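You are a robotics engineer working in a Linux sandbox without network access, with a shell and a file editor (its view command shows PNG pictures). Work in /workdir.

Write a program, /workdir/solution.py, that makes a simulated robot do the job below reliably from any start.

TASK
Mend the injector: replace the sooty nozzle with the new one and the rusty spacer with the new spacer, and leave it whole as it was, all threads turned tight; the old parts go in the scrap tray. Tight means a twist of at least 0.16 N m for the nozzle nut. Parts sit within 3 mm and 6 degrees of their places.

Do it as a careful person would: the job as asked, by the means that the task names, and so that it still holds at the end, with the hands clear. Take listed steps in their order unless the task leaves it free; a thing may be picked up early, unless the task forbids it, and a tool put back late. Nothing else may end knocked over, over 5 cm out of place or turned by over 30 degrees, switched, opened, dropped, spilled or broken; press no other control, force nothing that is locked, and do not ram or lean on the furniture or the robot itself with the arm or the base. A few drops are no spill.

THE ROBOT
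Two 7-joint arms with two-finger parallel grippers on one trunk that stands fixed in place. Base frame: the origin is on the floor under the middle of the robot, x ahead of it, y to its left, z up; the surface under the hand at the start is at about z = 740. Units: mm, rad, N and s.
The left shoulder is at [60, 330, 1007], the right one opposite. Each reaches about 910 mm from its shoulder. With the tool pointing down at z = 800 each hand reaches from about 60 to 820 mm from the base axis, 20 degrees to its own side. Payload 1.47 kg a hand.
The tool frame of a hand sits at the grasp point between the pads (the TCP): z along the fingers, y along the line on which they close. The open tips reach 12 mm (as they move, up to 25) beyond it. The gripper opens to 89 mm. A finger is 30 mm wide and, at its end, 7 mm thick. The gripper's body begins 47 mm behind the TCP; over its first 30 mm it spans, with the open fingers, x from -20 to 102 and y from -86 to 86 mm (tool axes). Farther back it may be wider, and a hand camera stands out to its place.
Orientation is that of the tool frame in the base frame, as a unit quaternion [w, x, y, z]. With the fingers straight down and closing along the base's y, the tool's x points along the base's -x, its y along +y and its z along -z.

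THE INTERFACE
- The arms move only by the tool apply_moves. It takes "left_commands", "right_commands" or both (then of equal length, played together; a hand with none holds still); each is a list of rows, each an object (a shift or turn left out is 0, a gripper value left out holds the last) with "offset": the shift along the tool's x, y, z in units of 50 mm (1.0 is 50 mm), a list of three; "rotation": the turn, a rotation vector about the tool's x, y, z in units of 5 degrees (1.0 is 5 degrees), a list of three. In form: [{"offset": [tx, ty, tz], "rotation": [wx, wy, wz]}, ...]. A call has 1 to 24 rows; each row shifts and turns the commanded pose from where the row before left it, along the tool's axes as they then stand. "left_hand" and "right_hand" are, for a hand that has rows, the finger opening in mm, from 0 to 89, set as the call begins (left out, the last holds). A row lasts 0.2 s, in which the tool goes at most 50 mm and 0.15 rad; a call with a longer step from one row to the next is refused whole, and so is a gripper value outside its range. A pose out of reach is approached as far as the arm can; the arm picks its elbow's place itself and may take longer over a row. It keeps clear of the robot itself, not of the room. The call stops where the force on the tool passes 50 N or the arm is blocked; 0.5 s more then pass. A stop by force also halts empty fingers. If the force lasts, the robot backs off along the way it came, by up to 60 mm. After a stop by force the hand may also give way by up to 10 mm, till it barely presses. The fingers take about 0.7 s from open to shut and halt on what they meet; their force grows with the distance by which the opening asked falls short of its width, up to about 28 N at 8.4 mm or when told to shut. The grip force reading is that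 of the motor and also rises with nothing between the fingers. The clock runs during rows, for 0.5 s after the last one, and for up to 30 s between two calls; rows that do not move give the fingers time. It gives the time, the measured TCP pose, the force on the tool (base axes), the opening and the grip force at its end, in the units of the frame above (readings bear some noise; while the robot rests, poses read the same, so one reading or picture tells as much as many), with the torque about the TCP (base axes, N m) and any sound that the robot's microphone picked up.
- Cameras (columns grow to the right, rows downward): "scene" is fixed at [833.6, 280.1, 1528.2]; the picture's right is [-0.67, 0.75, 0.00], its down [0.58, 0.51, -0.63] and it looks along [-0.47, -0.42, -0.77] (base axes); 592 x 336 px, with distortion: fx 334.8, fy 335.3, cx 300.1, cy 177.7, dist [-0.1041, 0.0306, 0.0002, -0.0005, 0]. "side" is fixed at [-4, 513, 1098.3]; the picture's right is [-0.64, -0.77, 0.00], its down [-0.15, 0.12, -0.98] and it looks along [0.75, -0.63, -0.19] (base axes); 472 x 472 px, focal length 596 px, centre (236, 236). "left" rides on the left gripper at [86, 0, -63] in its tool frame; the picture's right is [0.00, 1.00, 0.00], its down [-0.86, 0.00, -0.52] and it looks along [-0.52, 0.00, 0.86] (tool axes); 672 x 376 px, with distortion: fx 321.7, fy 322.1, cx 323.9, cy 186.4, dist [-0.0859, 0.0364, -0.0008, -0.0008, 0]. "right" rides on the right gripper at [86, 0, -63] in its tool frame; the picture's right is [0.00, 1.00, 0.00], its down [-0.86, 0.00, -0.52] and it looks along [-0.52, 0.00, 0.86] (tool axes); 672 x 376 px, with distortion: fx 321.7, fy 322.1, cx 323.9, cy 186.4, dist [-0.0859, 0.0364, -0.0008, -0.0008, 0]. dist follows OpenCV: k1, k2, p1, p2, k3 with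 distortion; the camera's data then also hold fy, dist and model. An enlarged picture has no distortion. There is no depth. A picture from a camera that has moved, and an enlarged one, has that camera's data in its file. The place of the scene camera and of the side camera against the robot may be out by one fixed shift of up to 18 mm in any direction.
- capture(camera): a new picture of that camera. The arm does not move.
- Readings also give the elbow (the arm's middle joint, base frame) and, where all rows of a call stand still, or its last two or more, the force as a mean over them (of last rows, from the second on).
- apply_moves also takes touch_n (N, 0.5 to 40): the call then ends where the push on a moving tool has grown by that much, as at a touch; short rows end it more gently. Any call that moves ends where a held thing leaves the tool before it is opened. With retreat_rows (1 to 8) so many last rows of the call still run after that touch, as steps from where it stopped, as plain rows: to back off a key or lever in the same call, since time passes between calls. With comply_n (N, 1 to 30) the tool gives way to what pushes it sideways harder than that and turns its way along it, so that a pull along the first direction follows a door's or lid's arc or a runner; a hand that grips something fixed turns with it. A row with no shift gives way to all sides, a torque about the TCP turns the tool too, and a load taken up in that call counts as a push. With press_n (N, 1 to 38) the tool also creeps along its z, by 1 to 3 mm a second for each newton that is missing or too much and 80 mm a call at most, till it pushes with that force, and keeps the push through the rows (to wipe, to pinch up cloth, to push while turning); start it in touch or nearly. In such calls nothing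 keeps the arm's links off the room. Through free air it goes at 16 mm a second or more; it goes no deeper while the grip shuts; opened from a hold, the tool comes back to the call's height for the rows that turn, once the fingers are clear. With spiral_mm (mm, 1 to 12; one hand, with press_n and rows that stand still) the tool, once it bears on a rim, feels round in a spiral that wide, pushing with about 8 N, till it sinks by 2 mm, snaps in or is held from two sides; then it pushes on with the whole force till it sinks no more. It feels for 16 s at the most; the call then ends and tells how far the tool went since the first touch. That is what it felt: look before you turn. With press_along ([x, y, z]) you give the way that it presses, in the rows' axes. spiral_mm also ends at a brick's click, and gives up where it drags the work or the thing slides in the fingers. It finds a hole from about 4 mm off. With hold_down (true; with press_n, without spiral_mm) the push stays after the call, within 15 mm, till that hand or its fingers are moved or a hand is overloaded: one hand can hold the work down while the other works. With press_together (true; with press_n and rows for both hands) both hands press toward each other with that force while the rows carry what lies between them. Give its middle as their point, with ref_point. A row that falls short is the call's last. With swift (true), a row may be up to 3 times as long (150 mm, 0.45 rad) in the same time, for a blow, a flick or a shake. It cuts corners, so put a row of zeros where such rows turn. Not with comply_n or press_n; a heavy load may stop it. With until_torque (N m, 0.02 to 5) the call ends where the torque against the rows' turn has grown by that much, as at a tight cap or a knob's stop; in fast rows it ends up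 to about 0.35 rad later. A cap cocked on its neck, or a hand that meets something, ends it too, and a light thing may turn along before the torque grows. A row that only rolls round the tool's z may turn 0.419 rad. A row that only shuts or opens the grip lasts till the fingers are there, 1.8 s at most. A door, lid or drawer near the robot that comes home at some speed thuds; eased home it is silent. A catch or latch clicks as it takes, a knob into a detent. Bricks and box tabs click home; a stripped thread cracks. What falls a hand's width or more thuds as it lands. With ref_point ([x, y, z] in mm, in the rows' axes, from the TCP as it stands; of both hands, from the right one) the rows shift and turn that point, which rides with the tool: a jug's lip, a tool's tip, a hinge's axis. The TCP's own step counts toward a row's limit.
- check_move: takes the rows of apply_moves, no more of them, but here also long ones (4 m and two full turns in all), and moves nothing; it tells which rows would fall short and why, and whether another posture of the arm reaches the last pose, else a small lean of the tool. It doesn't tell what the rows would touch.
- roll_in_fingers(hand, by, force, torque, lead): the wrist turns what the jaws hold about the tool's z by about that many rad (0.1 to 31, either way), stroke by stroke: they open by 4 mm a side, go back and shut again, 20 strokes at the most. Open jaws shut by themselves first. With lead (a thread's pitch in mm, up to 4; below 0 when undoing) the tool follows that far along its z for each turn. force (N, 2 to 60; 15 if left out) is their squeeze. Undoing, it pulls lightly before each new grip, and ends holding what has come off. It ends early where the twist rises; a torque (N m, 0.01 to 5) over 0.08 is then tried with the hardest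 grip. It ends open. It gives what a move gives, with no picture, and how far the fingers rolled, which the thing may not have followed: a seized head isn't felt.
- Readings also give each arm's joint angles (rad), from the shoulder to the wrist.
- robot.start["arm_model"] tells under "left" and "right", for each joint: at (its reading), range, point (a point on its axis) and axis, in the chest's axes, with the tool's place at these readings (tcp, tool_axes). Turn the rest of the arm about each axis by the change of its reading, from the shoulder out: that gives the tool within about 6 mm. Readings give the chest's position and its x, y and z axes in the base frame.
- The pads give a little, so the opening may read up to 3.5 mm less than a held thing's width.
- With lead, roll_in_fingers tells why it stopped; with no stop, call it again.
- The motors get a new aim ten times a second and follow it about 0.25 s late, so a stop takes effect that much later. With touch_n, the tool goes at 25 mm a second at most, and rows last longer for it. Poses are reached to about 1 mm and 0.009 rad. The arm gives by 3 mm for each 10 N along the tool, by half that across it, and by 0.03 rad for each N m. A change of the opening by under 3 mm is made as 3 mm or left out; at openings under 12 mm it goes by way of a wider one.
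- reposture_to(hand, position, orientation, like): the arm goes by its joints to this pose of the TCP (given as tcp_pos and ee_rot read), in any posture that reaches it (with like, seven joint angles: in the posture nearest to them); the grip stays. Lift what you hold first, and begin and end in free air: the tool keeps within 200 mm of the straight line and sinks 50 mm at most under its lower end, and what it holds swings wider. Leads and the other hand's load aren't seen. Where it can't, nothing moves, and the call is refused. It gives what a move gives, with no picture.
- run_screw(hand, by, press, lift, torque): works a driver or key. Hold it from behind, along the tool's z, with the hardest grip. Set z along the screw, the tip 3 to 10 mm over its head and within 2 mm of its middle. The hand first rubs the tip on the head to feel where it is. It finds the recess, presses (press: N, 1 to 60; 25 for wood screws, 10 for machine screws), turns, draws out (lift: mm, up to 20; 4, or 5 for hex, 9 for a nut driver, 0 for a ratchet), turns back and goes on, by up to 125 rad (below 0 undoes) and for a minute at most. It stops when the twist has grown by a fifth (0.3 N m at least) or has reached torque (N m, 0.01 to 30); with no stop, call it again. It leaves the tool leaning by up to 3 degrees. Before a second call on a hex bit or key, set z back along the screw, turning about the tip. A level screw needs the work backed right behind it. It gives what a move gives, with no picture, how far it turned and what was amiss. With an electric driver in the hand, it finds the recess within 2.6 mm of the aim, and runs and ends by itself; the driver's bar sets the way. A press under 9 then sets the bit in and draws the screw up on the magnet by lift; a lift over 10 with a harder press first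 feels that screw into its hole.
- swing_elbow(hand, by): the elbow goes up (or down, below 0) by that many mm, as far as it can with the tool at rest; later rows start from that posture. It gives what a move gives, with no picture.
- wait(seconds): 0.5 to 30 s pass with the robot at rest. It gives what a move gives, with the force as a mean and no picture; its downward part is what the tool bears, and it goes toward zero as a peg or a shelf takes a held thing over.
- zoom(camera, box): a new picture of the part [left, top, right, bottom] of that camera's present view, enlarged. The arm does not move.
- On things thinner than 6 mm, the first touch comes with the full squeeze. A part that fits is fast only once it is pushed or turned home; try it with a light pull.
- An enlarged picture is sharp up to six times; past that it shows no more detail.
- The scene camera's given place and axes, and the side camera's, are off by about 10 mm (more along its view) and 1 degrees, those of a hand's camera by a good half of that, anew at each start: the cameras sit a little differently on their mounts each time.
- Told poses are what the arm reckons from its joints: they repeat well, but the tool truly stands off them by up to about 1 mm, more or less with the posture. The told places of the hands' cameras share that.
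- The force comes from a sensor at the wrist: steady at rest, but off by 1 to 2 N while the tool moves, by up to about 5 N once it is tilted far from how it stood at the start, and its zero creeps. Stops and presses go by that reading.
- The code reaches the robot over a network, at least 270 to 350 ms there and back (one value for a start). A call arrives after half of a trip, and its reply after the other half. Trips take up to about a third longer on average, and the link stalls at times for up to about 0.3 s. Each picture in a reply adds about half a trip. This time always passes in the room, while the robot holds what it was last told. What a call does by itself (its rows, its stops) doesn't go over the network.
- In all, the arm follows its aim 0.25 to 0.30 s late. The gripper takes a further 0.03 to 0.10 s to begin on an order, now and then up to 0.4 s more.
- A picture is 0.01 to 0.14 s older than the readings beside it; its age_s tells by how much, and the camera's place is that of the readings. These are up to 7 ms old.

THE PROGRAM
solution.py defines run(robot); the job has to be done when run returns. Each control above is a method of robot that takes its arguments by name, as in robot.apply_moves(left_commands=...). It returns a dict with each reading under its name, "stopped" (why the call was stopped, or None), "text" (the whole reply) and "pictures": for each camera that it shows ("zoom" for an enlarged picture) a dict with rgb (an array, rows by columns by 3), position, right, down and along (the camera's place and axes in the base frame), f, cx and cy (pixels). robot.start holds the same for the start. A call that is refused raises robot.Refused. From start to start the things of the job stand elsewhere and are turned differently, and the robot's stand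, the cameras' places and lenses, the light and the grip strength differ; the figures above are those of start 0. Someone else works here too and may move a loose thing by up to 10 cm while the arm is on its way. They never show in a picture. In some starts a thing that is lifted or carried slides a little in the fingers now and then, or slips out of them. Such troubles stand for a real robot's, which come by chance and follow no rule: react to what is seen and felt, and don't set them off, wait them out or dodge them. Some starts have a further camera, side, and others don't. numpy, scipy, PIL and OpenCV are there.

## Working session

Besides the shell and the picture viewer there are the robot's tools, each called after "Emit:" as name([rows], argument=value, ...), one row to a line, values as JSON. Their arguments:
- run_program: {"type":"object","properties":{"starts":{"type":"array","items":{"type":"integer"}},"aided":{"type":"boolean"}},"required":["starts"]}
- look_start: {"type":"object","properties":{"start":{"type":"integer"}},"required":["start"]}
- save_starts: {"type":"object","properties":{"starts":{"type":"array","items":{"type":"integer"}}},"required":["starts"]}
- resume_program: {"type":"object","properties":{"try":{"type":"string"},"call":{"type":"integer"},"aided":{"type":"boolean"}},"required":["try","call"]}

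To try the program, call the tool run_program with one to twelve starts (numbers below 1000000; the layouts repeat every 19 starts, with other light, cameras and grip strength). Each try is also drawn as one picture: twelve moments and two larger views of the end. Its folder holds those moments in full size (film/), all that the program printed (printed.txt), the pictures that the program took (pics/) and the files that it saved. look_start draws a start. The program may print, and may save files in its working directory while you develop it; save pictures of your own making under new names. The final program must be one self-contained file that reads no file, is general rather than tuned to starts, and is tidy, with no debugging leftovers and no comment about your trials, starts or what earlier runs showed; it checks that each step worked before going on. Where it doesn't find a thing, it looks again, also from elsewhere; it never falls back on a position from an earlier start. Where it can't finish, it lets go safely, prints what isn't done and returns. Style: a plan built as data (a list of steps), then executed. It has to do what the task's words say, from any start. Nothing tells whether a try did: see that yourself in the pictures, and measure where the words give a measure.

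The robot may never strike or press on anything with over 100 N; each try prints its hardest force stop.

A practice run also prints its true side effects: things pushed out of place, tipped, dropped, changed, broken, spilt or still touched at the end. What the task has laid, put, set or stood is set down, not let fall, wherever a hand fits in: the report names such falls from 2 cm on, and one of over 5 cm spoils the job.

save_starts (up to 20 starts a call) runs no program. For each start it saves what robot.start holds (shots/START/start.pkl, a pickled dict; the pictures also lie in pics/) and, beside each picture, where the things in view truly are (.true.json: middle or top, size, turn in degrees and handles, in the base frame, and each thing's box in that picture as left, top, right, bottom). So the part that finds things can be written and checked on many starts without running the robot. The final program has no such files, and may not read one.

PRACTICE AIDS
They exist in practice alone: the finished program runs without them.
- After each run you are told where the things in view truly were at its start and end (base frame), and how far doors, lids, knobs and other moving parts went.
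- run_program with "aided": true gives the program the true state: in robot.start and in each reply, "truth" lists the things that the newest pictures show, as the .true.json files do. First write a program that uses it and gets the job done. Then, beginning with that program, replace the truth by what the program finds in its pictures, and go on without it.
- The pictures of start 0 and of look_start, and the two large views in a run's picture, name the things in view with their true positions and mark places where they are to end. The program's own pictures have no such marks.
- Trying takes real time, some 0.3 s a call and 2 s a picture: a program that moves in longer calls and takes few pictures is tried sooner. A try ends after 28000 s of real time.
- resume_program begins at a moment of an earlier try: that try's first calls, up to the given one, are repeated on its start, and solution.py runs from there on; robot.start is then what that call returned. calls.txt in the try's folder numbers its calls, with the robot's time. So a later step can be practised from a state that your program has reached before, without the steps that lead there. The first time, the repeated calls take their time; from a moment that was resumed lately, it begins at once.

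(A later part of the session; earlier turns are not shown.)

View /workdir/view/side0.png

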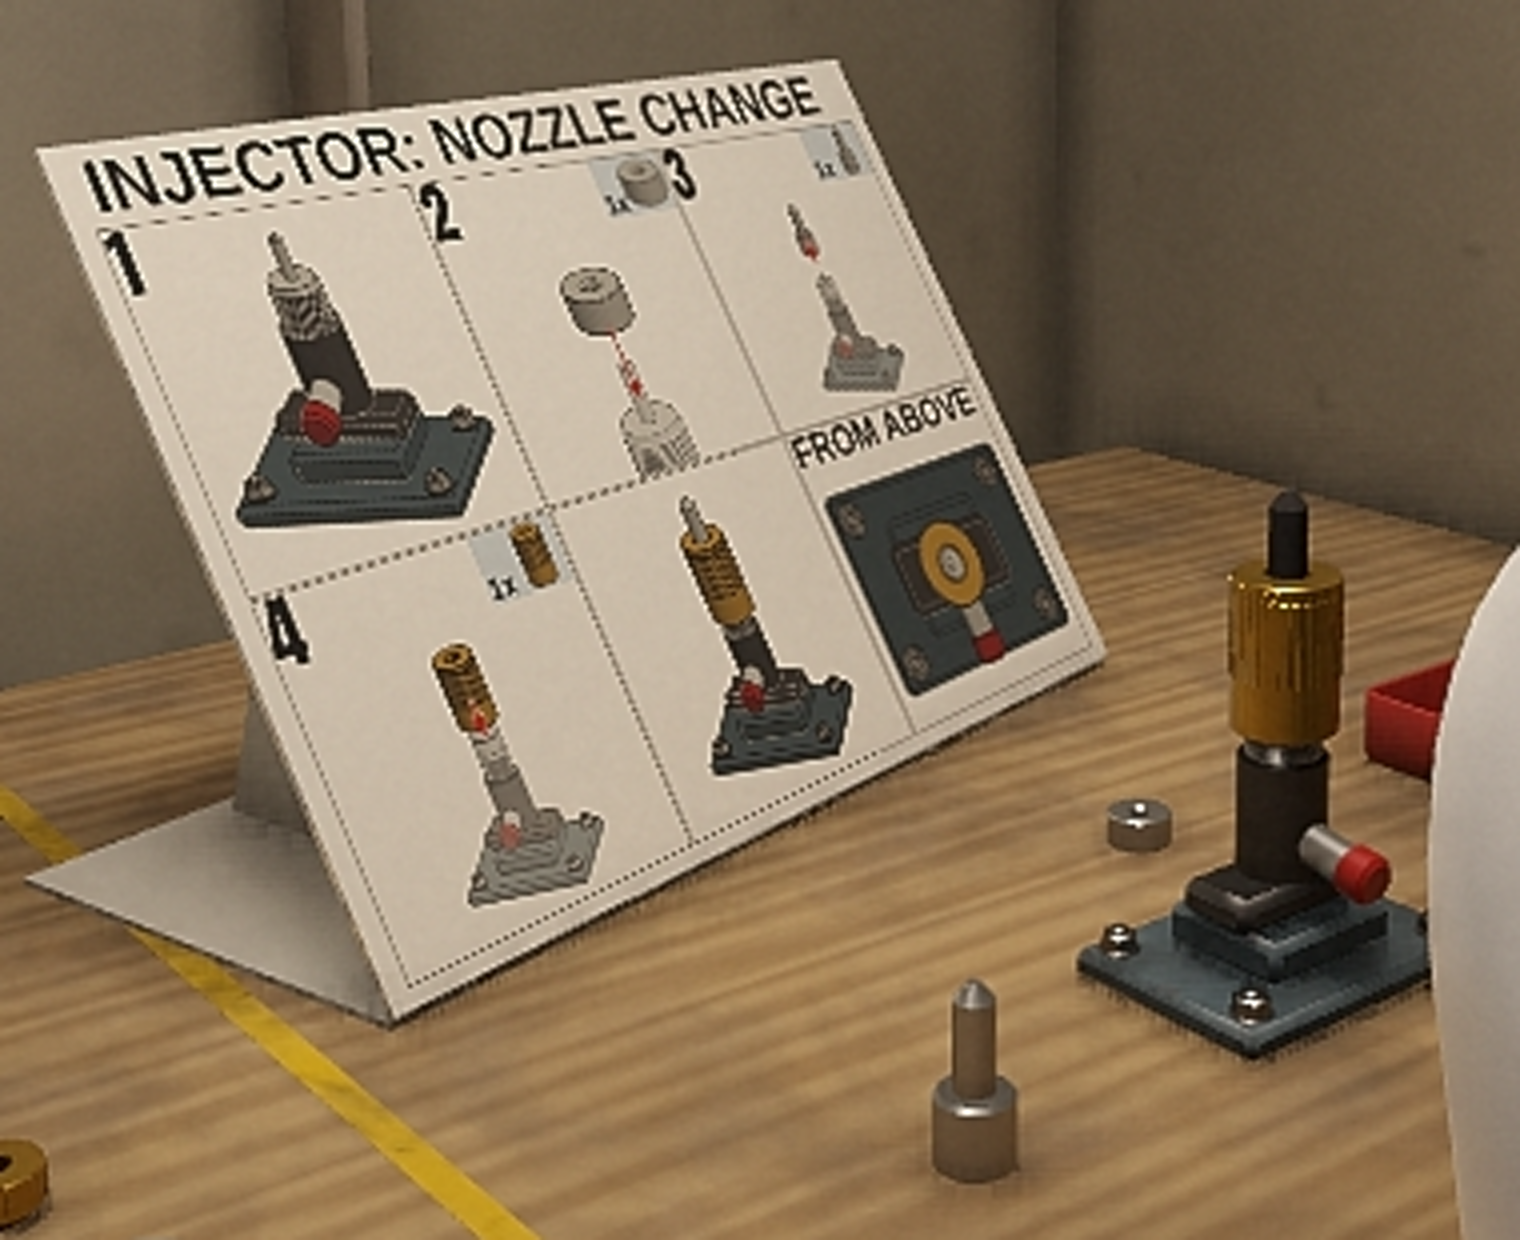

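View /workdir/view/right_a.png

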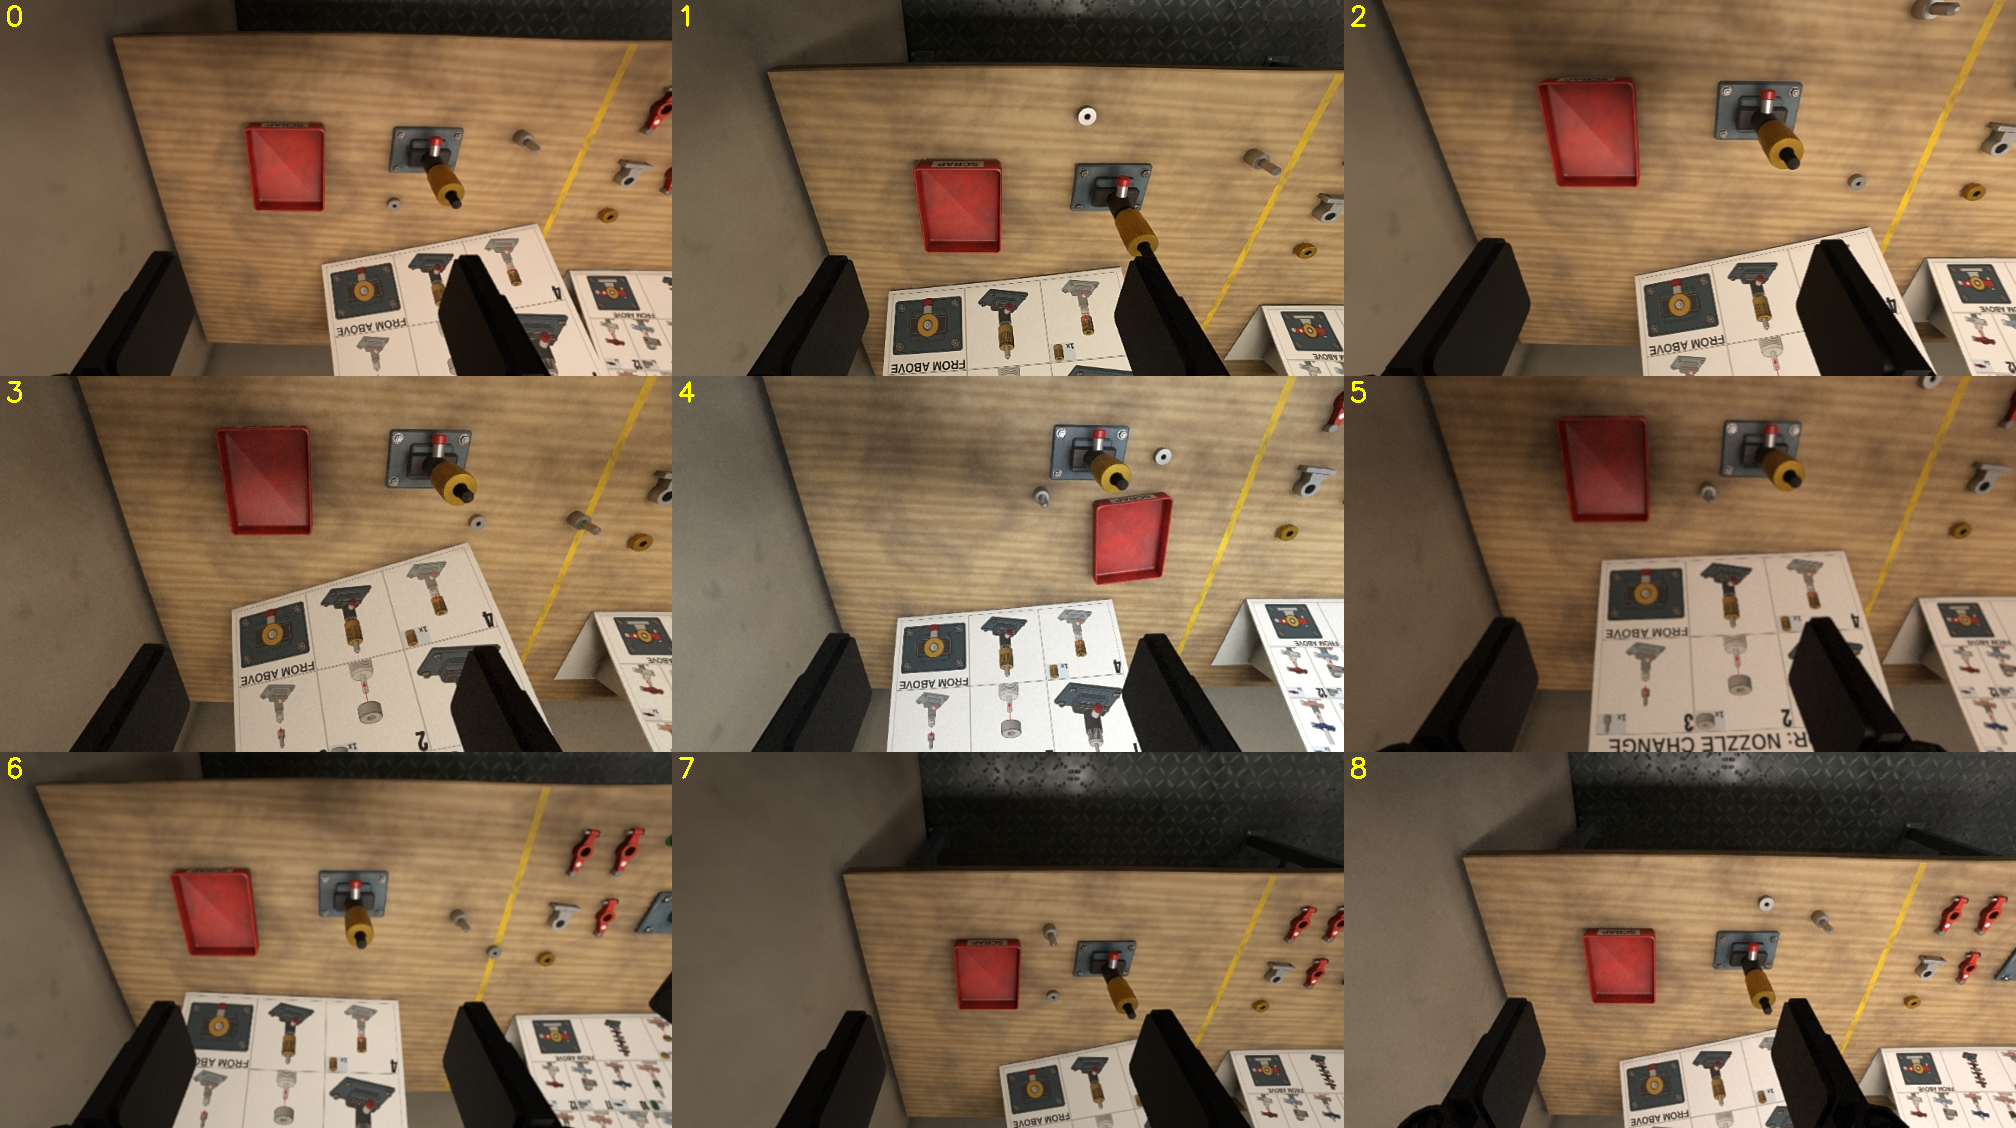

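View /workdir/view/scene_a.png

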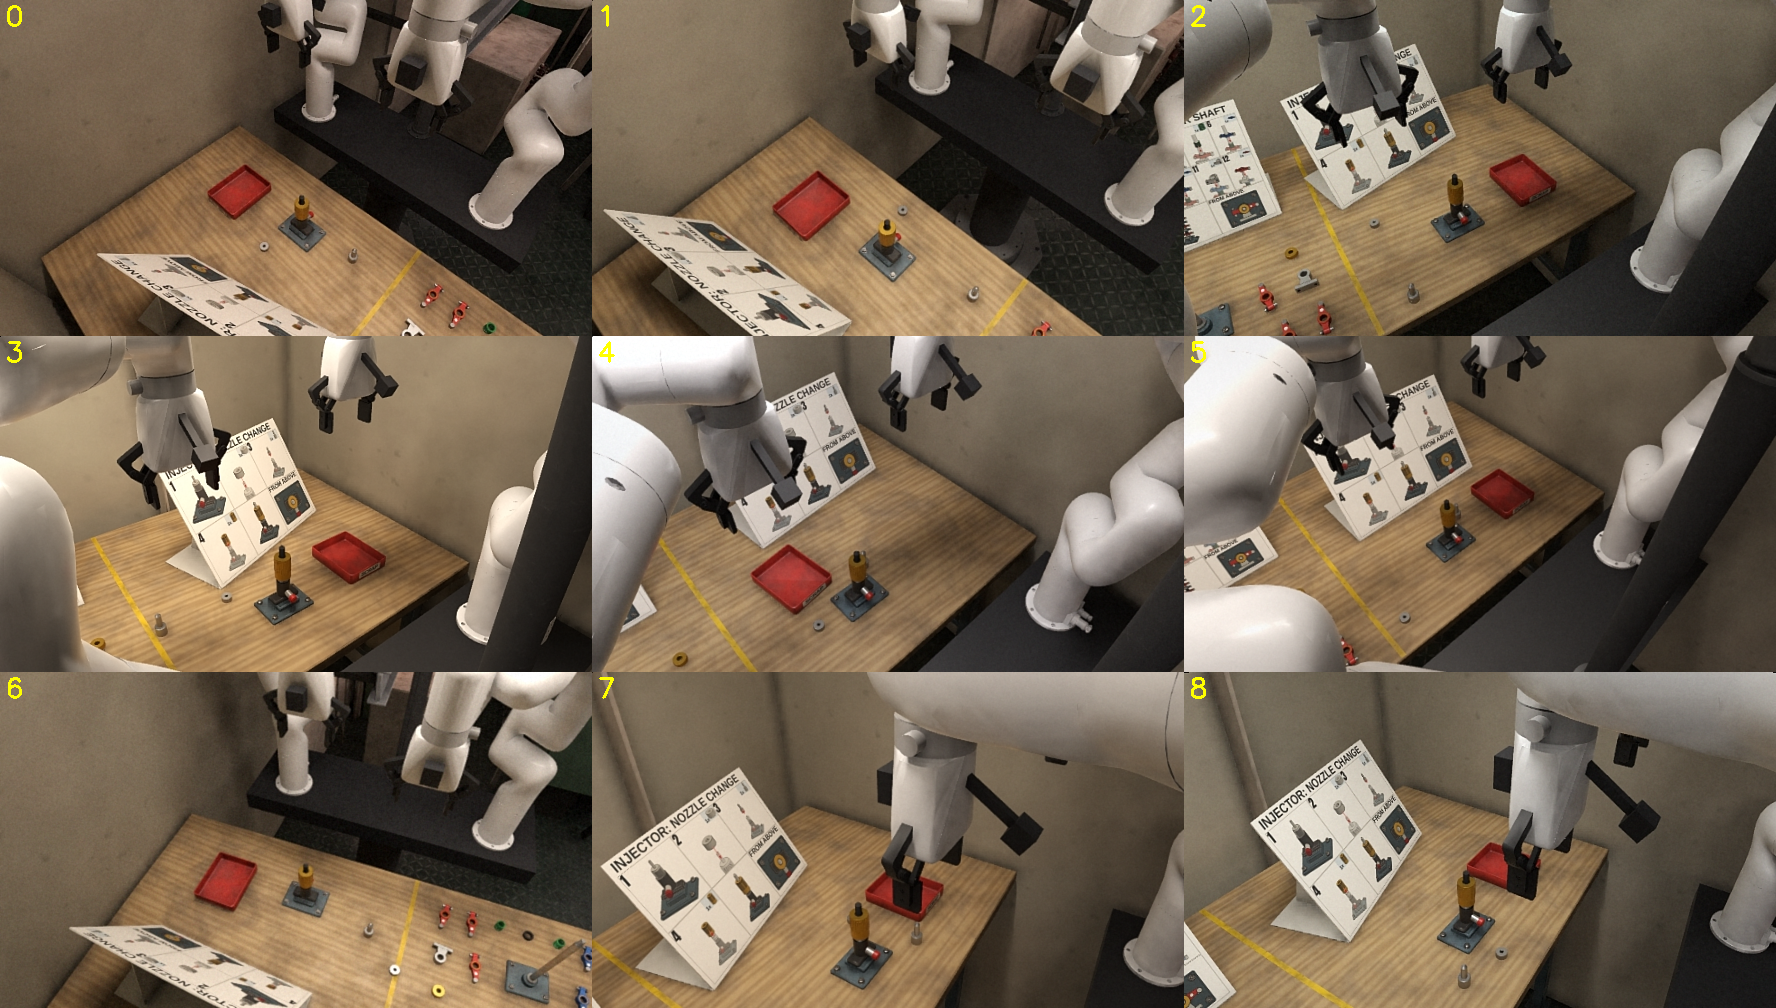

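View /workdir/view/right_b.png

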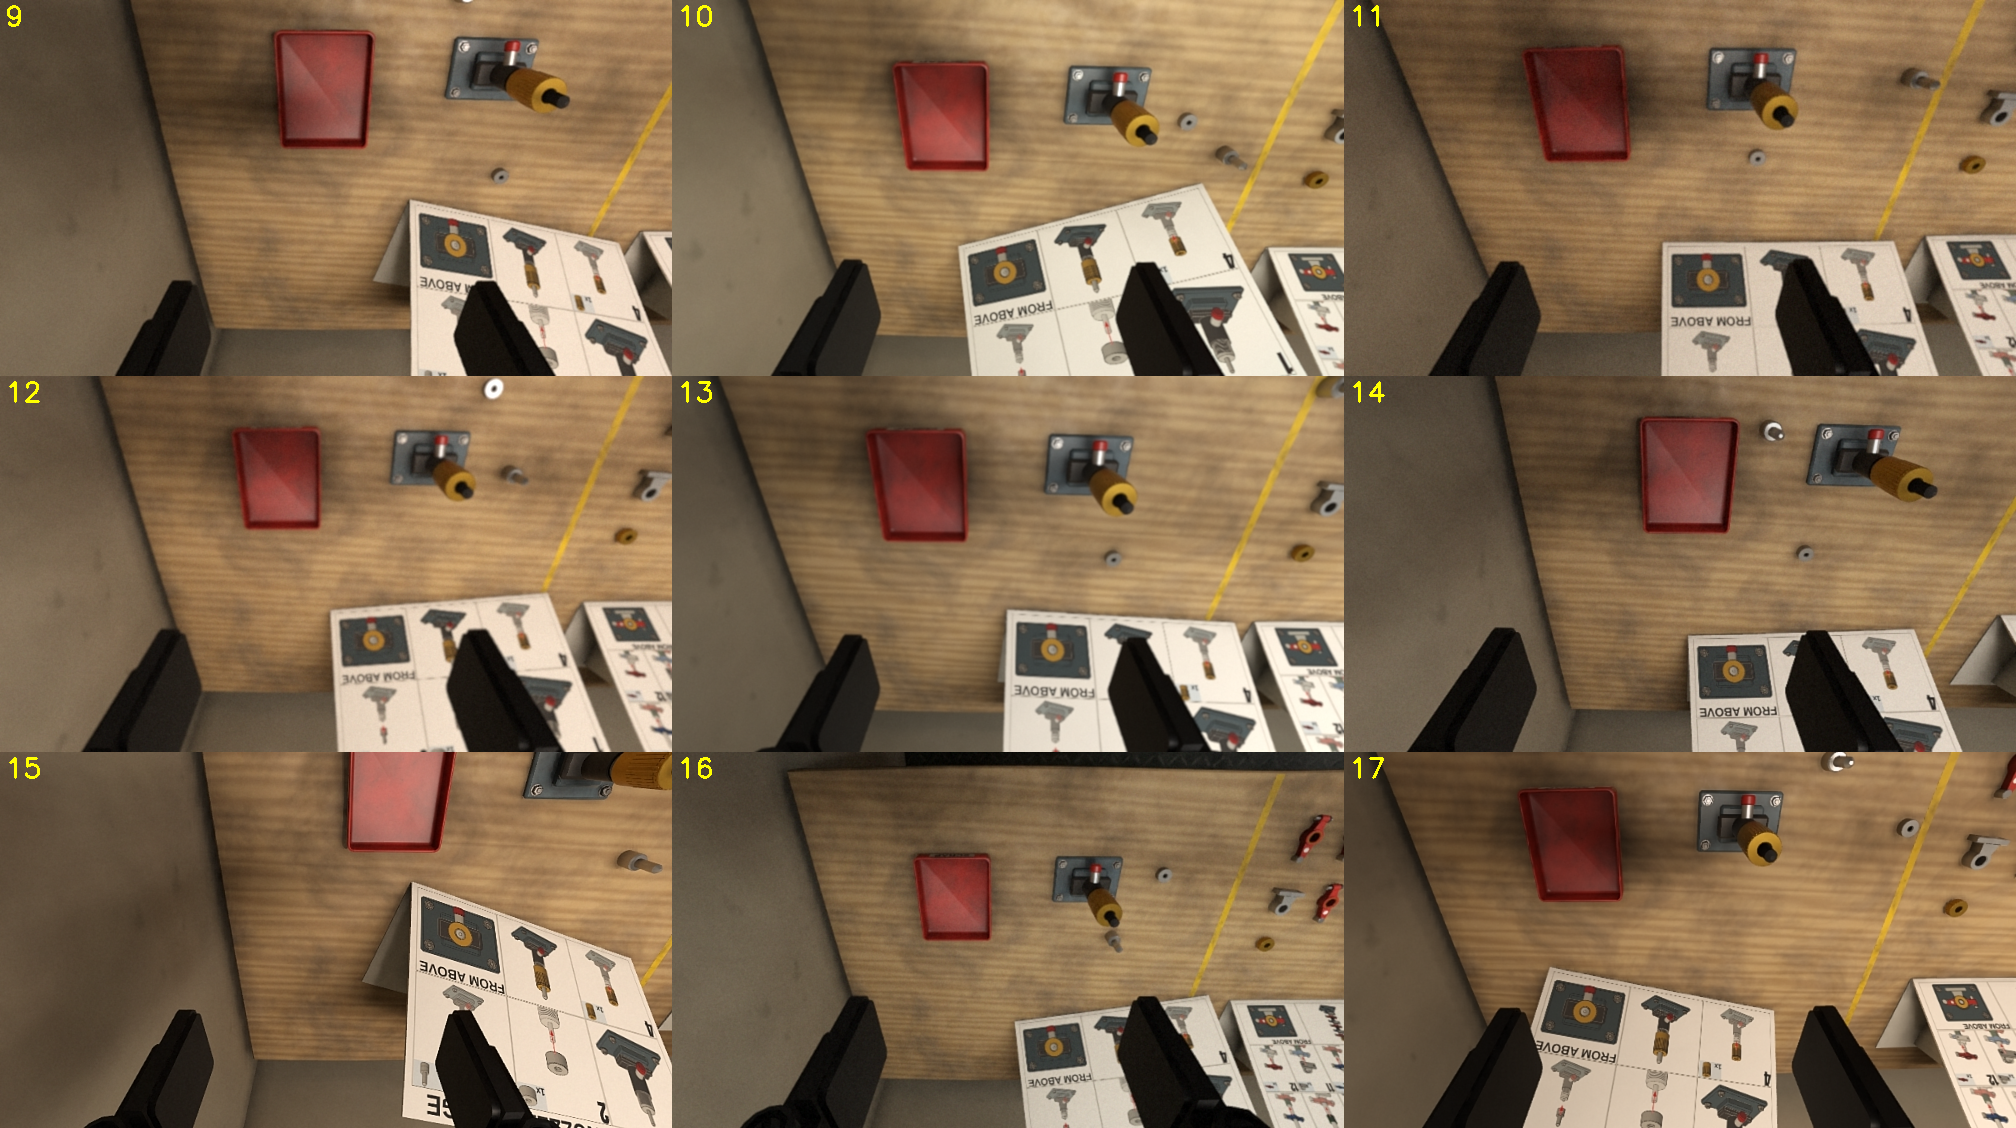

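View /workdir/view/left_b.png

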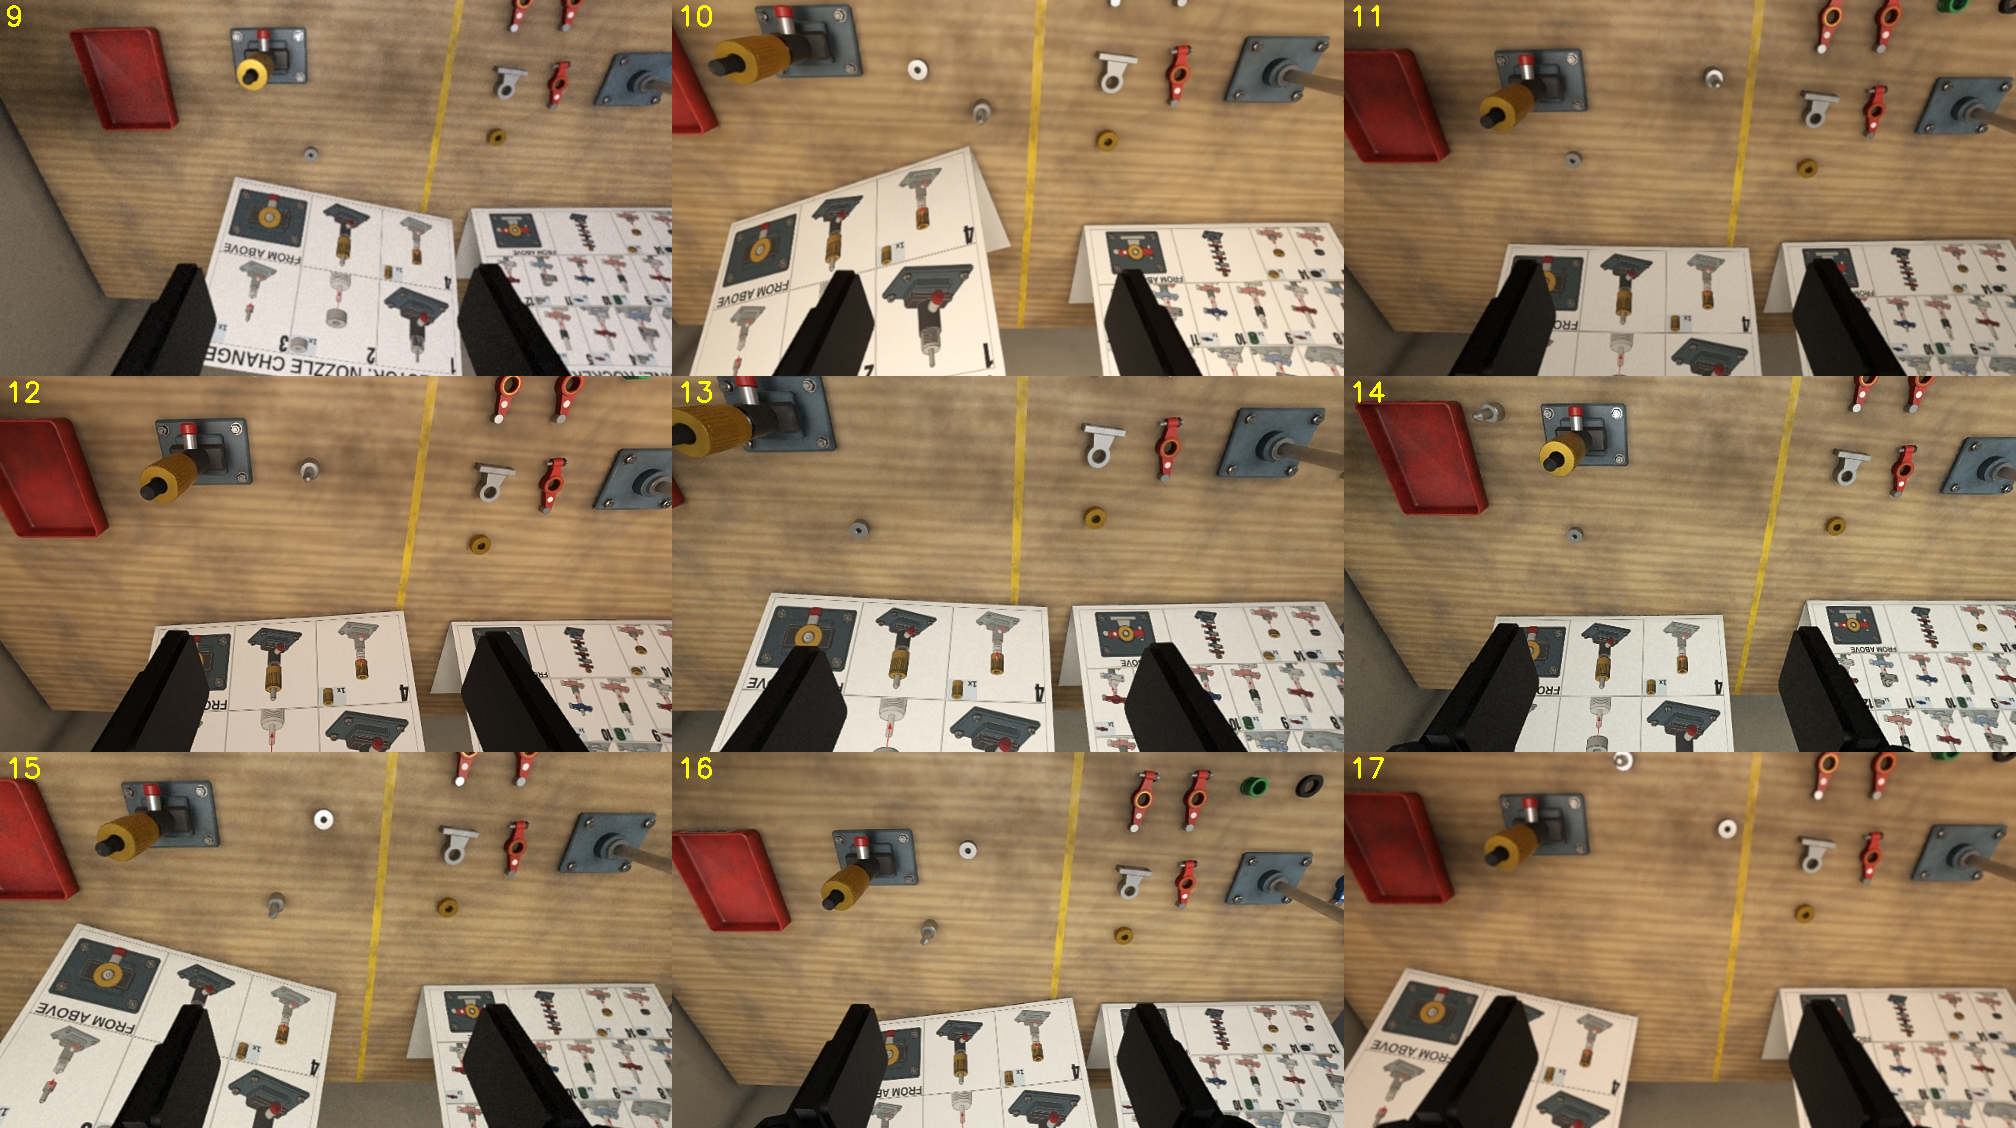

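```bash
cd /workdir; python3 - <<'E'
import json,pickle,glob,numpy as np
from scipy.spatial.transform import Rotation as Ro
np.set_printoptions(precision=3,suppress=True,linewidth=200)
for i in range(19):
    s=pickle.load(open(f'/workdir/shots/{i}/start.pkl','rb'))
    for h in ('left','right'):
        p=s['pictures'][h]; q=s[h+'_ee_rot']; R=Ro.from_quat(q[1:]+q[:1]).as_matrix()
        print(i,h,R.T@(p['position']-s[h+'_tcp_pos']),R.T@p['right'],R.T@p['along'],p['f'],p['cx'],p['cy'],p['dist'],p['rgb'].shape, s[h+'_joint angles'])
    print('   ',list(s['pictures']),s['pictures']['scene']['position'],s['pictures']['scene']['f'])
E
cat > solution.py <<'E'
import numpy as np, cv2, pickle
from scipy.spatial.transform import Rotation as Ro
np.set_printoptions(precision=2,suppress=True,linewidth=200)
DOWN=np.diag([-1.,1,-1])
def Rz(a): return Ro.from_rotvec([0,0,a]).as_matrix()
def run(robot):
    st={'r':robot.start}
    def pose(h):
        r=st['r']; q=r[h+'_ee_rot']
        return np.array(r[h+'_tcp_pos'],float),Ro.from_quat(list(q[1:])+[q[0]]).as_matrix()
    def go(h,p,R,**kw):
        p0,R0=pose(h); d=np.array(p)-p0; w=Ro.from_matrix(R0.T@R).as_rotvec()
        n=int(max(np.ceil(np.linalg.norm(d)/35),np.ceil(np.linalg.norm(w)/0.14),1))
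        rows=[]
        for k in range(n):
            Rk=R0@Ro.from_rotvec(w*k/n).as_matrix()
            rows.append({'offset':list(Rk.T@d/n/50),'rotation':list(np.degrees(w)/n/5)})
        r=robot.apply_moves(**{h+'_commands':rows},**kw); st['r']=r
        print('GO',h,np.array(p),'->',pose(h)[0],Ro.from_matrix(R.T@pose(h)[1]).as_rotvec()*1000,r['stopped'],list(r['pictures']),r['time'])
        return r
    T={t['name']:t for t in robot.start['truth'] if 'centre' in t}
    print(robot.start['truth'])
    c=np.array(T['nozzle nut']['centre'])
    r=go('right',[c[0],c[1]-120,1000],DOWN)
    print(r['text']); print(r.keys())
    r=go('left',[300,330,1150],DOWN)
    r=go('right',[c[0],c[1],960],DOWN)
    r=robot.capture(camera='right'); print(r['text']); print(r.keys())
    r=robot.zoom(camera='right',box=[250,60,400,210]); print(r['text']); print({k:(v if k!='rgb' else v.shape) for k,v in r['pictures']['zoom'].items()})
    r=robot.zoom(camera='right',box=[0,0,672,376]); print({k:(v if k!='rgb' else v.shape) for k,v in r['pictures']['zoom'].items()})
    r=robot.zoom(camera='side',box=[280,260,380,420]); print({k:(v if k!='rgb' else v.shape) for k,v in r['pictures']['zoom'].items()})
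    r=robot.check_move(right_commands=[{'offset':[0,0,1]},{'offset':[-10,0,1]}]); print(r)
    r=go('right',[c[0],c[1],862],DOWN,right_hand=60)
    r=go('right',[c[0],c[1],862],DOWN)
    r=robot.capture(camera='right')
    r=robot.apply_moves(right_commands=[{}],right_hand=0); print(r['text']); st['r']=r
    r=robot.zoom(camera='side',box=[270,200,390,400])
    r=robot.roll_in_fingers(hand='right',by=-25,force=25,lead=-2); print(r['text']); st['r']=r
    print({k:v for k,v in r.items() if k not in('text','pictures')})
    r=robot.zoom(camera='side',box=[270,200,390,400])
    r=robot.capture(camera='right')
E
```

```text
0 left [ 85.5     0.398 -63.3  ] [0. 1. 0.] [-0.517  0.     0.856] 321.7 323.9 186.4 [-0.086  0.036 -0.001 -0.001  0.   ] (376, 672, 3) [0.904, -0.311, -0.25, 1.761, -0.077, 1.682, -2.482]
0 right [ 86.073   0.672 -63.172] [ 0.  1. -0.] [-0.516  0.     0.856] 321.7 323.9 186.4 [-0.086  0.036 -0.001 -0.001  0.   ] (376, 672, 3) [0.36, -0.51, 0.066, 1.995, 0.031, 1.653, -2.721]
    ['scene', 'right', 'left', 'side'] [ 833.6  280.1 1528.2] 334.8
1 left [ 85.3   0.3 -63.3] [0. 1. 0.] [-0.517  0.     0.856] 321.7 323.9 186.4 [-0.086  0.036 -0.001 -0.001  0.   ] (376, 672, 3) [1.047, -0.436, -0.37, 1.861, -0.155, 1.691, -2.452]
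1 right [ 86.    0.6 -63.2] [ 0.001  1.    -0.001] [-0.517  0.001  0.856] 321.7 323.9 186.4 [-0.086  0.036 -0.001 -0.001  0.   ] (376, 672, 3) [0.639, -0.34, -0.237, 2.037, -0.079, 1.436, -2.716]
    ['scene', 'right', 'left', 'side'] [ 896.5  252.9 1644.8] 428.7
2 left [ 87.1  -0.5 -63. ] [-0.001  1.     0.001] [-0.517 -0.001  0.856] 321.7 323.9 186.4 [-0.086  0.036 -0.001 -0.001  0.   ] (376, 672, 3) [0.981, -0.407, -0.323, 1.965, -0.126, 1.564, -2.457]
2 right [ 87.6  -0.7 -61.8] [-0.     1.     0.001] [-0.517 -0.001  0.856] 321.7 323.9 186.4 [-0.086  0.036 -0.001 -0.001  0.   ] (376, 672, 3) [0.634, -0.419, -0.072, 2.058, -0.03, 1.501, -2.571]
    ['scene', 'right', 'left', 'side'] [-149.9  268.3 1463. ] 393.8
3 left [ 85.9   0.3 -63.3] [ 0.     1.    -0.001] [-0.517  0.001  0.856] 321.7 323.9 186.4 [-0.086  0.036 -0.001 -0.001  0.   ] (376, 672, 3) [0.922, -0.478, -0.3, 2.096, -0.138, 1.506, -2.478]
3 right [ 85.876   0.928 -62.872] [ 0.  1. -0.] [-0.517  0.     0.856] 321.7 323.9 186.4 [-0.086  0.036 -0.001 -0.001  0.   ] (376, 672, 3) [0.517, -0.454, -0.01, 1.984, -0.005, 1.609, -2.632]
    ['scene', 'right', 'left', 'side'] [-173.3  355.  1390. ] 428.7
4 left [ 86.674   1.026 -62.872] [ 0.  1. -0.] [-0.518  0.     0.855] 321.7 323.9 186.4 [-0.086  0.036 -0.001 -0.001  0.   ] (376, 672, 3) [1.166, -0.415, -0.449, 1.901, -0.178, 1.618, -2.4]
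4 right [ 86.926  -0.026 -62.726] [ 0.002  1.    -0.001] [-0.518  0.002  0.855] 321.7 323.9 186.4 [-0.086  0.036 -0.001 -0.001  0.   ] (376, 672, 3) [0.627, -0.41, -0.084, 1.855, -0.035, 1.698, -2.597]
    ['scene', 'right', 'left', 'side'] [ -51.8  308.  1528.3] 428.7
5 left [ 85.8   0.5 -63.1] [-0.     1.    -0.002] [-0.516  0.001  0.856] 321.7 323.9 186.4 [-0.086  0.036 -0.001 -0.001  0.   ] (376, 672, 3) [0.895, -0.379, -0.255, 1.925, -0.094, 1.583, -2.484]
5 right [ 86.375   0.425 -62.672] [-0.     1.    -0.001] [-0.516  0.001  0.856] 321.7 323.9 186.4 [-0.086  0.036 -0.001 -0.001  0.   ] (376, 672, 3) [0.588, -0.431, -0.058, 1.915, -0.024, 1.655, -2.609]
    ['scene', 'right', 'left', 'side'] [-132.7  338.7 1530.8] 383.5
6 left [ 86.     -0.526 -62.999] [ 0.001  1.    -0.   ] [-0.518  0.001  0.855] 321.7 323.9 186.4 [-0.086  0.036 -0.001 -0.001  0.   ] (376, 672, 3) [0.723, -0.225, -0.052, 1.911, -0.01, 1.456, -2.468]
6 right [ 85.674  -0.129 -63.171] [0.    1.    0.001] [-0.518 -0.001  0.856] 321.7 323.9 186.4 [-0.086  0.036 -0.001 -0.001  0.   ] (376, 672, 3) [1.216, -0.541, -0.476, 1.908, -0.243, 1.719, -2.381]
    ['scene', 'right', 'left', 'side'] [ 940.5   45.7 1593.4] 369.2
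7 left [ 85.6     0.326 -63.199] [ 0.001  1.    -0.   ] [-0.518  0.     0.855] 321.7 323.9 186.4 [-0.086  0.036 -0.001 -0.001  0.   ] (376, 672, 3) [0.763, -0.248, -0.101, 1.874, -0.026, 1.515, -2.475]
7 right [ 86.3   0.6 -63. ] [ 0.     1.    -0.001] [-0.518  0.001  0.856] 321.7 323.9 186.4 [-0.086  0.036 -0.001 -0.001  0.   ] (376, 672, 3) [0.333, -0.593, 0.023, 1.96, 0.012, 1.775, -2.789]
    ['scene', 'right', 'left', 'side'] [ 211.3  433.4 1407.8] 428.7
8 left [ 86.   -1.1 -63.2] [-0.002  1.    -0.001] [-0.516  0.     0.857] 321.7 323.9 186.4 [-0.086  0.036 -0.001 -0.001  0.   ] (376, 672, 3) [1.086, -0.435, -0.401, 2.002, -0.166, 1.545, -2.419]
8 right [ 85.325  -0.4   -62.629] [-0.     1.    -0.001] [-0.517  0.     0.856] 321.7 323.9 186.4 [-0.086  0.036 -0.001 -0.001  0.   ] (376, 672, 3) [0.503, -0.469, -0.012, 1.972, -0.005, 1.639, -2.651]
    ['scene', 'right', 'left', 'side'] [ 210.1  492.7 1401.4] 424.8
9 left [ 86.302  -0.827 -63.1  ] [0.001 1.    0.002] [-0.518 -0.001  0.855] 321.7 323.9 186.4 [-0.086  0.036 -0.001 -0.001  0.   ] (376, 672, 3) [0.435, -0.112, 0.232, 1.538, 0.026, 1.712, -2.471]
9 right [ 85.751  -0.674 -62.659] [0.001 1.    0.002] [-0.518 -0.001  0.855] 321.7 323.9 186.4 [-0.086  0.036 -0.001 -0.001  0.   ] (376, 672, 3) [0.358, -0.447, -0.084, 2.033, -0.035, 1.557, -2.859]
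    ['scene', 'right', 'left', 'side'] [ 206.3  626.2 1518.3] 428.7
10 left [ 86.226  -0.372 -63.228] [ 0.     1.    -0.002] [-0.516  0.002  0.856] 321.7 323.9 186.4 [-0.086  0.036 -0.001 -0.001  0.   ] (376, 672, 3) [0.656, -0.298, -0.23, 2.005, -0.066, 1.429, -2.698]
10 right [ 85.9  -0.6 -62.9] [-0.     1.    -0.002] [-0.517  0.001  0.856] 321.7 323.9 186.4 [-0.086  0.036 -0.001 -0.001  0.   ] (376, 672, 3) [0.454, -0.497, 0.023, 2.087, 0.01, 1.552, -2.669]
    ['scene', 'right', 'left', 'side'] [ -87.   226.5 1486.1] 428.7
11 left [ 86.4  -0.7 -63.1] [0.    1.    0.002] [-0.517 -0.001  0.856] 321.7 323.9 186.4 [-0.086  0.036 -0.001 -0.001  0.   ] (376, 672, 3) [1.087, -0.417, -0.403, 2.032, -0.161, 1.499, -2.416]
11 right [ 86.1    -0.726 -62.999] [-0.     1.     0.001] [-0.517 -0.001  0.856] 321.7 323.9 186.4 [-0.086  0.036 -0.001 -0.001  0.   ] (376, 672, 3) [0.642, -0.401, -0.07, 2.044, -0.03, 1.497, -2.562]
    ['scene', 'right', 'left', 'side'] [ 767.5  330.6 1608. ] 335.2
12 left [ 86.2   0.7 -63.2] [-0.001  1.     0.   ] [-0.516 -0.001  0.856] 321.7 323.9 186.4 [-0.086  0.036 -0.001 -0.001  0.   ] (376, 672, 3) [0.705, -0.353, -0.096, 2.044, -0.033, 1.449, -2.524]
12 right [ 86.799   0.374 -63.   ] [-0.002  1.     0.001] [-0.516 -0.001  0.856] 321.7 323.9 186.4 [-0.086  0.036 -0.001 -0.001  0.   ] (376, 672, 3) [0.471, -0.476, 0.0, 1.936, 0.0, 1.682, -2.672]
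    ['scene', 'right', 'left', 'side'] [ 157.   602.9 1445. ] 428.7
13 left [ 85.901  -0.328 -63.3  ] [-0.     1.     0.001] [-0.518 -0.001  0.855] 321.7 323.9 186.4 [-0.086  0.036 -0.001 -0.001  0.   ] (376, 672, 3) [1.026, -0.412, -0.546, 2.056, -0.211, 1.445, -2.597]
13 right [ 85.4   0.1 -62.9] [0.002 1.    0.001] [-0.518  0.     0.856] 321.7 323.9 186.4 [-0.086  0.036 -0.001 -0.001  0.   ] (376, 672, 3) [0.599, -0.429, -0.049, 2.066, -0.021, 1.504, -2.587]
    ['scene', 'right', 'left', 'side'] [ 114.7 1007.6 1567.1] 428.7
14 left [ 85.775  -0.228 -63.072] [-0.001  1.     0.001] [-0.516 -0.002  0.856] 321.7 323.9 186.4 [-0.086  0.036 -0.001 -0.001  0.   ] (376, 672, 3) [0.62, -0.208, 0.037, 1.803, 0.007, 1.546, -2.485]
14 right [ 85.673   0.271 -63.171] [-0.001  1.     0.001] [-0.516 -0.002  0.856] 321.7 323.9 186.4 [-0.086  0.036 -0.001 -0.001  0.   ] (376, 672, 3) [-1.042, -0.852, 0.7, 2.072, 0.517, 1.759, 2.71]
    ['scene', 'right', 'left', 'side'] [ 629.2  472.7 1516.9] 360.5
15 left [ 85.601  -0.429 -63.2  ] [-0.001  1.    -0.   ] [-0.518 -0.     0.856] 321.7 323.9 186.4 [-0.086  0.036 -0.001 -0.001  0.   ] (376, 672, 3) [0.642, -0.192, 0.035, 1.871, 0.007, 1.463, -2.464]
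15 right [ 85.674   0.271 -62.971] [0.    1.    0.001] [-0.518 -0.001  0.856] 321.7 323.9 186.4 [-0.086  0.036 -0.001 -0.001  0.   ] (376, 672, 3) [-1.145, -0.304, 0.735, 1.861, 0.202, 1.51, 2.695]
    ['scene', 'right', 'left', 'side'] [ 845.4 -344.1 1593. ] 374.2
16 left [ 86.172  -0.645 -63.072] [0.003 1.    0.   ] [-0.518  0.001  0.855] 321.7 323.9 186.4 [-0.086  0.036 -0.001 -0.001  0.   ] (376, 672, 3) [0.862, -0.265, -0.185, 1.895, -0.051, 1.506, -2.459]
16 right [ 85.826  -0.8   -62.828] [0.002 1.    0.001] [-0.519  0.     0.855] 321.7 323.9 186.4 [-0.086  0.036 -0.001 -0.001  0.   ] (376, 672, 3) [0.789, -0.607, -0.239, 1.939, -0.138, 1.796, -2.581]
    ['scene', 'right', 'left', 'side'] [ 547.8  520.4 1492.8] 372.9
17 left [ 86.501  -0.627 -63.4  ] [-0.001  1.    -0.001] [-0.516  0.     0.856] 321.7 323.9 186.4 [-0.086  0.036 -0.001 -0.001  0.   ] (376, 672, 3) [1.091, -0.407, -0.4, 1.972, -0.155, 1.548, -2.417]
17 right [ 85.9  -0.7 -62.9] [-0.001  1.    -0.001] [-0.516  0.001  0.857] 321.7 323.9 186.4 [-0.086  0.036 -0.001 -0.001  0.   ] (376, 672, 3) [0.852, -0.358, -0.216, 1.929, -0.075, 1.564, -2.492]
    ['scene', 'right', 'left', 'side'] [ 226.6  610.8 1472.1] 428.7
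18 left [ 86.6   0.5 -63.3] [0.002 1.    0.001] [-0.519 -0.     0.855] 321.7 323.9 186.4 [-0.086  0.036 -0.001 -0.001  0.   ] (376, 672, 3) [1.344, -0.483, -0.557, 1.826, -0.251, 1.731, -2.342]
18 right [ 87.075   0.225 -62.774] [0.002 1.    0.001] [-0.519  0.     0.855] 321.7 323.9 186.4 [-0.086  0.036 -0.001 -0.001  0.   ] (376, 672, 3) [0.614, -0.429, -0.058, 2.126, -0.023, 1.442, -2.576]
    ['scene', 'right', 'left', 'side'] [ 154.2  954.  2204.2] 428.7
```

Emit:
run_program(starts=[0], aided=true)

```text
start 0: the program ran to its end; ended at 85 s after 16 calls; force stops 0; side effects: none; picture: runs/002_start0/film.png
truly, at the start (base frame, mm): new spacer middle [579.0, -68.0, 746.0], turned 162.0 degrees; new nozzle middle [449.0, 122.0, 767.0], turned -9.0 degrees; nozzle nut middle [475.0, -30.0, 849.0], turned -90.0 degrees; sooty nozzle middle [475.0, -30.0, 874.0], turned -90.0 degrees; scrap tray top [505.0, -250.0, 744.0], turned -90.0 degrees; scrap tray middle [505.0, -250.0, 755.0], turned -90.0 degrees
truly, at the end (base frame, mm): new spacer middle [579.0, -68.0, 746.0], turned 162.0 degrees; new nozzle middle [449.0, 122.0, 767.0], turned -9.0 degrees; nozzle nut middle [475.0, -30.0, 852.0], turned -69.0 degrees; sooty nozzle middle [475.0, -30.0, 874.0], turned -90.0 degrees; scrap tray top [505.0, -250.0, 744.0], turned -90.0 degrees; scrap tray middle [505.0, -250.0, 755.0], turned -90.0 degrees; leaflet middle [768.0, 33.0, 873.0], turned -75.0 degrees; shaft pedestal middle [511.0, 331.0, 749.0], turned -96.0 degrees; exhaust rocker middle [401.0, 325.0, 747.0], turned -6.0 degrees; shaft nut middle [600.0, 340.0, 747.0], turned 90.0 degrees; exhaust rocker middle [399.0, 396.0, 747.0], turned 2.0 degrees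; spacer spring middle [380.0, 465.0, 750.0], turned -90.0 degrees
, 'left_ee_rot': [0.0, -0.001, 1.0, 0.001], 'left_contact_force': [-0.3, 0.0, 0.1], 'left_mean force': [-0.28, 0.02, 0.12], 'left_ft_torque': [0.0, -0.05, 0.01], 'left_opening': 88.8, 'left_gripper_force': 0.1, 'left_joint angles': [0.759, -0.843, -0.375, 2.114, -0.286, 1.826, -2.71], 'left_elbow': [-62.0, 472.0, 1238.0], 'right_tcp_pos': [475.4, -28.4, 865.7], 'right_ee_rot': [0.004, -0.174, 0.985, -0.004], 'right_contact_force': [0.4, 0.2, 0.4], 'right_mean force': [0.39, 0.21, 0.3], 'right_ft_torque': [-0.03, 0.04, 0.0], 'right_opening': 53.7, 'right_gripper_force': 0.0, 'right_joint angles': [0.141, 0.297, 0.52, 2.018, -0.204, 0.871, -2.716], 'right_elbow': [183.9, -285.8, 1274.0], 'chest position': [-0.1, 0.1, 1006.8], 'chest axes': [[1.0, 0.0, 0.0], [0.0, 1.0, 0.0], [0.0, 0.0, 1.0]], 'fingers rolled': -12.933, 'strokes': 6, 'truth': [{'name': 'new spacer', 'centre': [579.0, -68.0, 746.0], 'size': [24.0, 24.0, 12.0], 'yaw': 162.0, 'tilt': 0, 'foot_top_z': [740.0, 752.0]}, {'name': 'new nozzle', 'centre': [449.0, 122.0, 767.0], 'size': [24.0, 24.0, 54.0], 'yaw': -9.0, 'tilt': 0, 'foot_top_z': [740.0, 794.0]}, {'name': 'nozzle nut', 'centre': [475.0, -30.0, 852.0], 'size': [35.0, 35.0, 51.0], 'yaw': -69.0, 'tilt': 0, 'foot_top_z': [826.0, 877.0]}, {'name': 'sooty nozzle', 'centre': [475.0, -30.0, 874.0], 'size': [24.0, 24.0, 54.0], 'yaw': -90.0, 'tilt': 0, 'foot_top_z': [847.0, 901.0]}, {'name': 'scrap tray', 'top': [505.0, -250.0, 744.0], 'size': [110.0, 140.0], 'yaw': -90.0}, {'name': 'scrap tray', 'centre': [505.0, -250.0, 755.0], 'size': [120.0, 150.0, 30.0], 'yaw': -90.0, 'tilt': 0, 'foot_top_z': [740.0, 770.0]}, {'name': 'leaflet', 'centre': [768.0, 33.0, 873.0], 'size': [420.0, 193.0, 265.0], 'yaw':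 -75.0, 'tilt': 0, 'foot_top_z': [740.0, 1005.0]}, {'name': 'shaft pedestal', 'centre': [511.0, 331.0, 749.0], 'size': [48.0, 46.0, 18.0], 'yaw': -96.0, 'tilt': 0, 'foot_top_z': [740.0, 758.0]}, {'name': 'exhaust rocker', 'centre': [401.0, 325.0, 747.0], 'size': [75.0, 27.0, 14.0], 'yaw': -6.0, 'tilt': 0, 'foot_top_z': [740.0, 754.0]}, {'name': 'shaft nut', 'centre': [600.0, 340.0, 747.0], 'size': [28.0, 28.0, 14.0], 'yaw': 90.0, 'tilt': 0, 'foot_top_z': [740.0, 754.0]}, {'name': 'exhaust rocker', 'centre': [399.0, 396.0, 747.0], 'size': [75.0, 27.0, 14.0], 'yaw': 2.0, 'tilt': 0, 'foot_top_z': [740.0, 754.0]}, {'name': 'spacer spring', 'centre': [380.0, 465.0, 750.0], 'size': [22.0, 22.0, 20.0], 'yaw': -90.0, 'tilt': 0, 'foot_top_z': [740.0, 760.0]}]}
```

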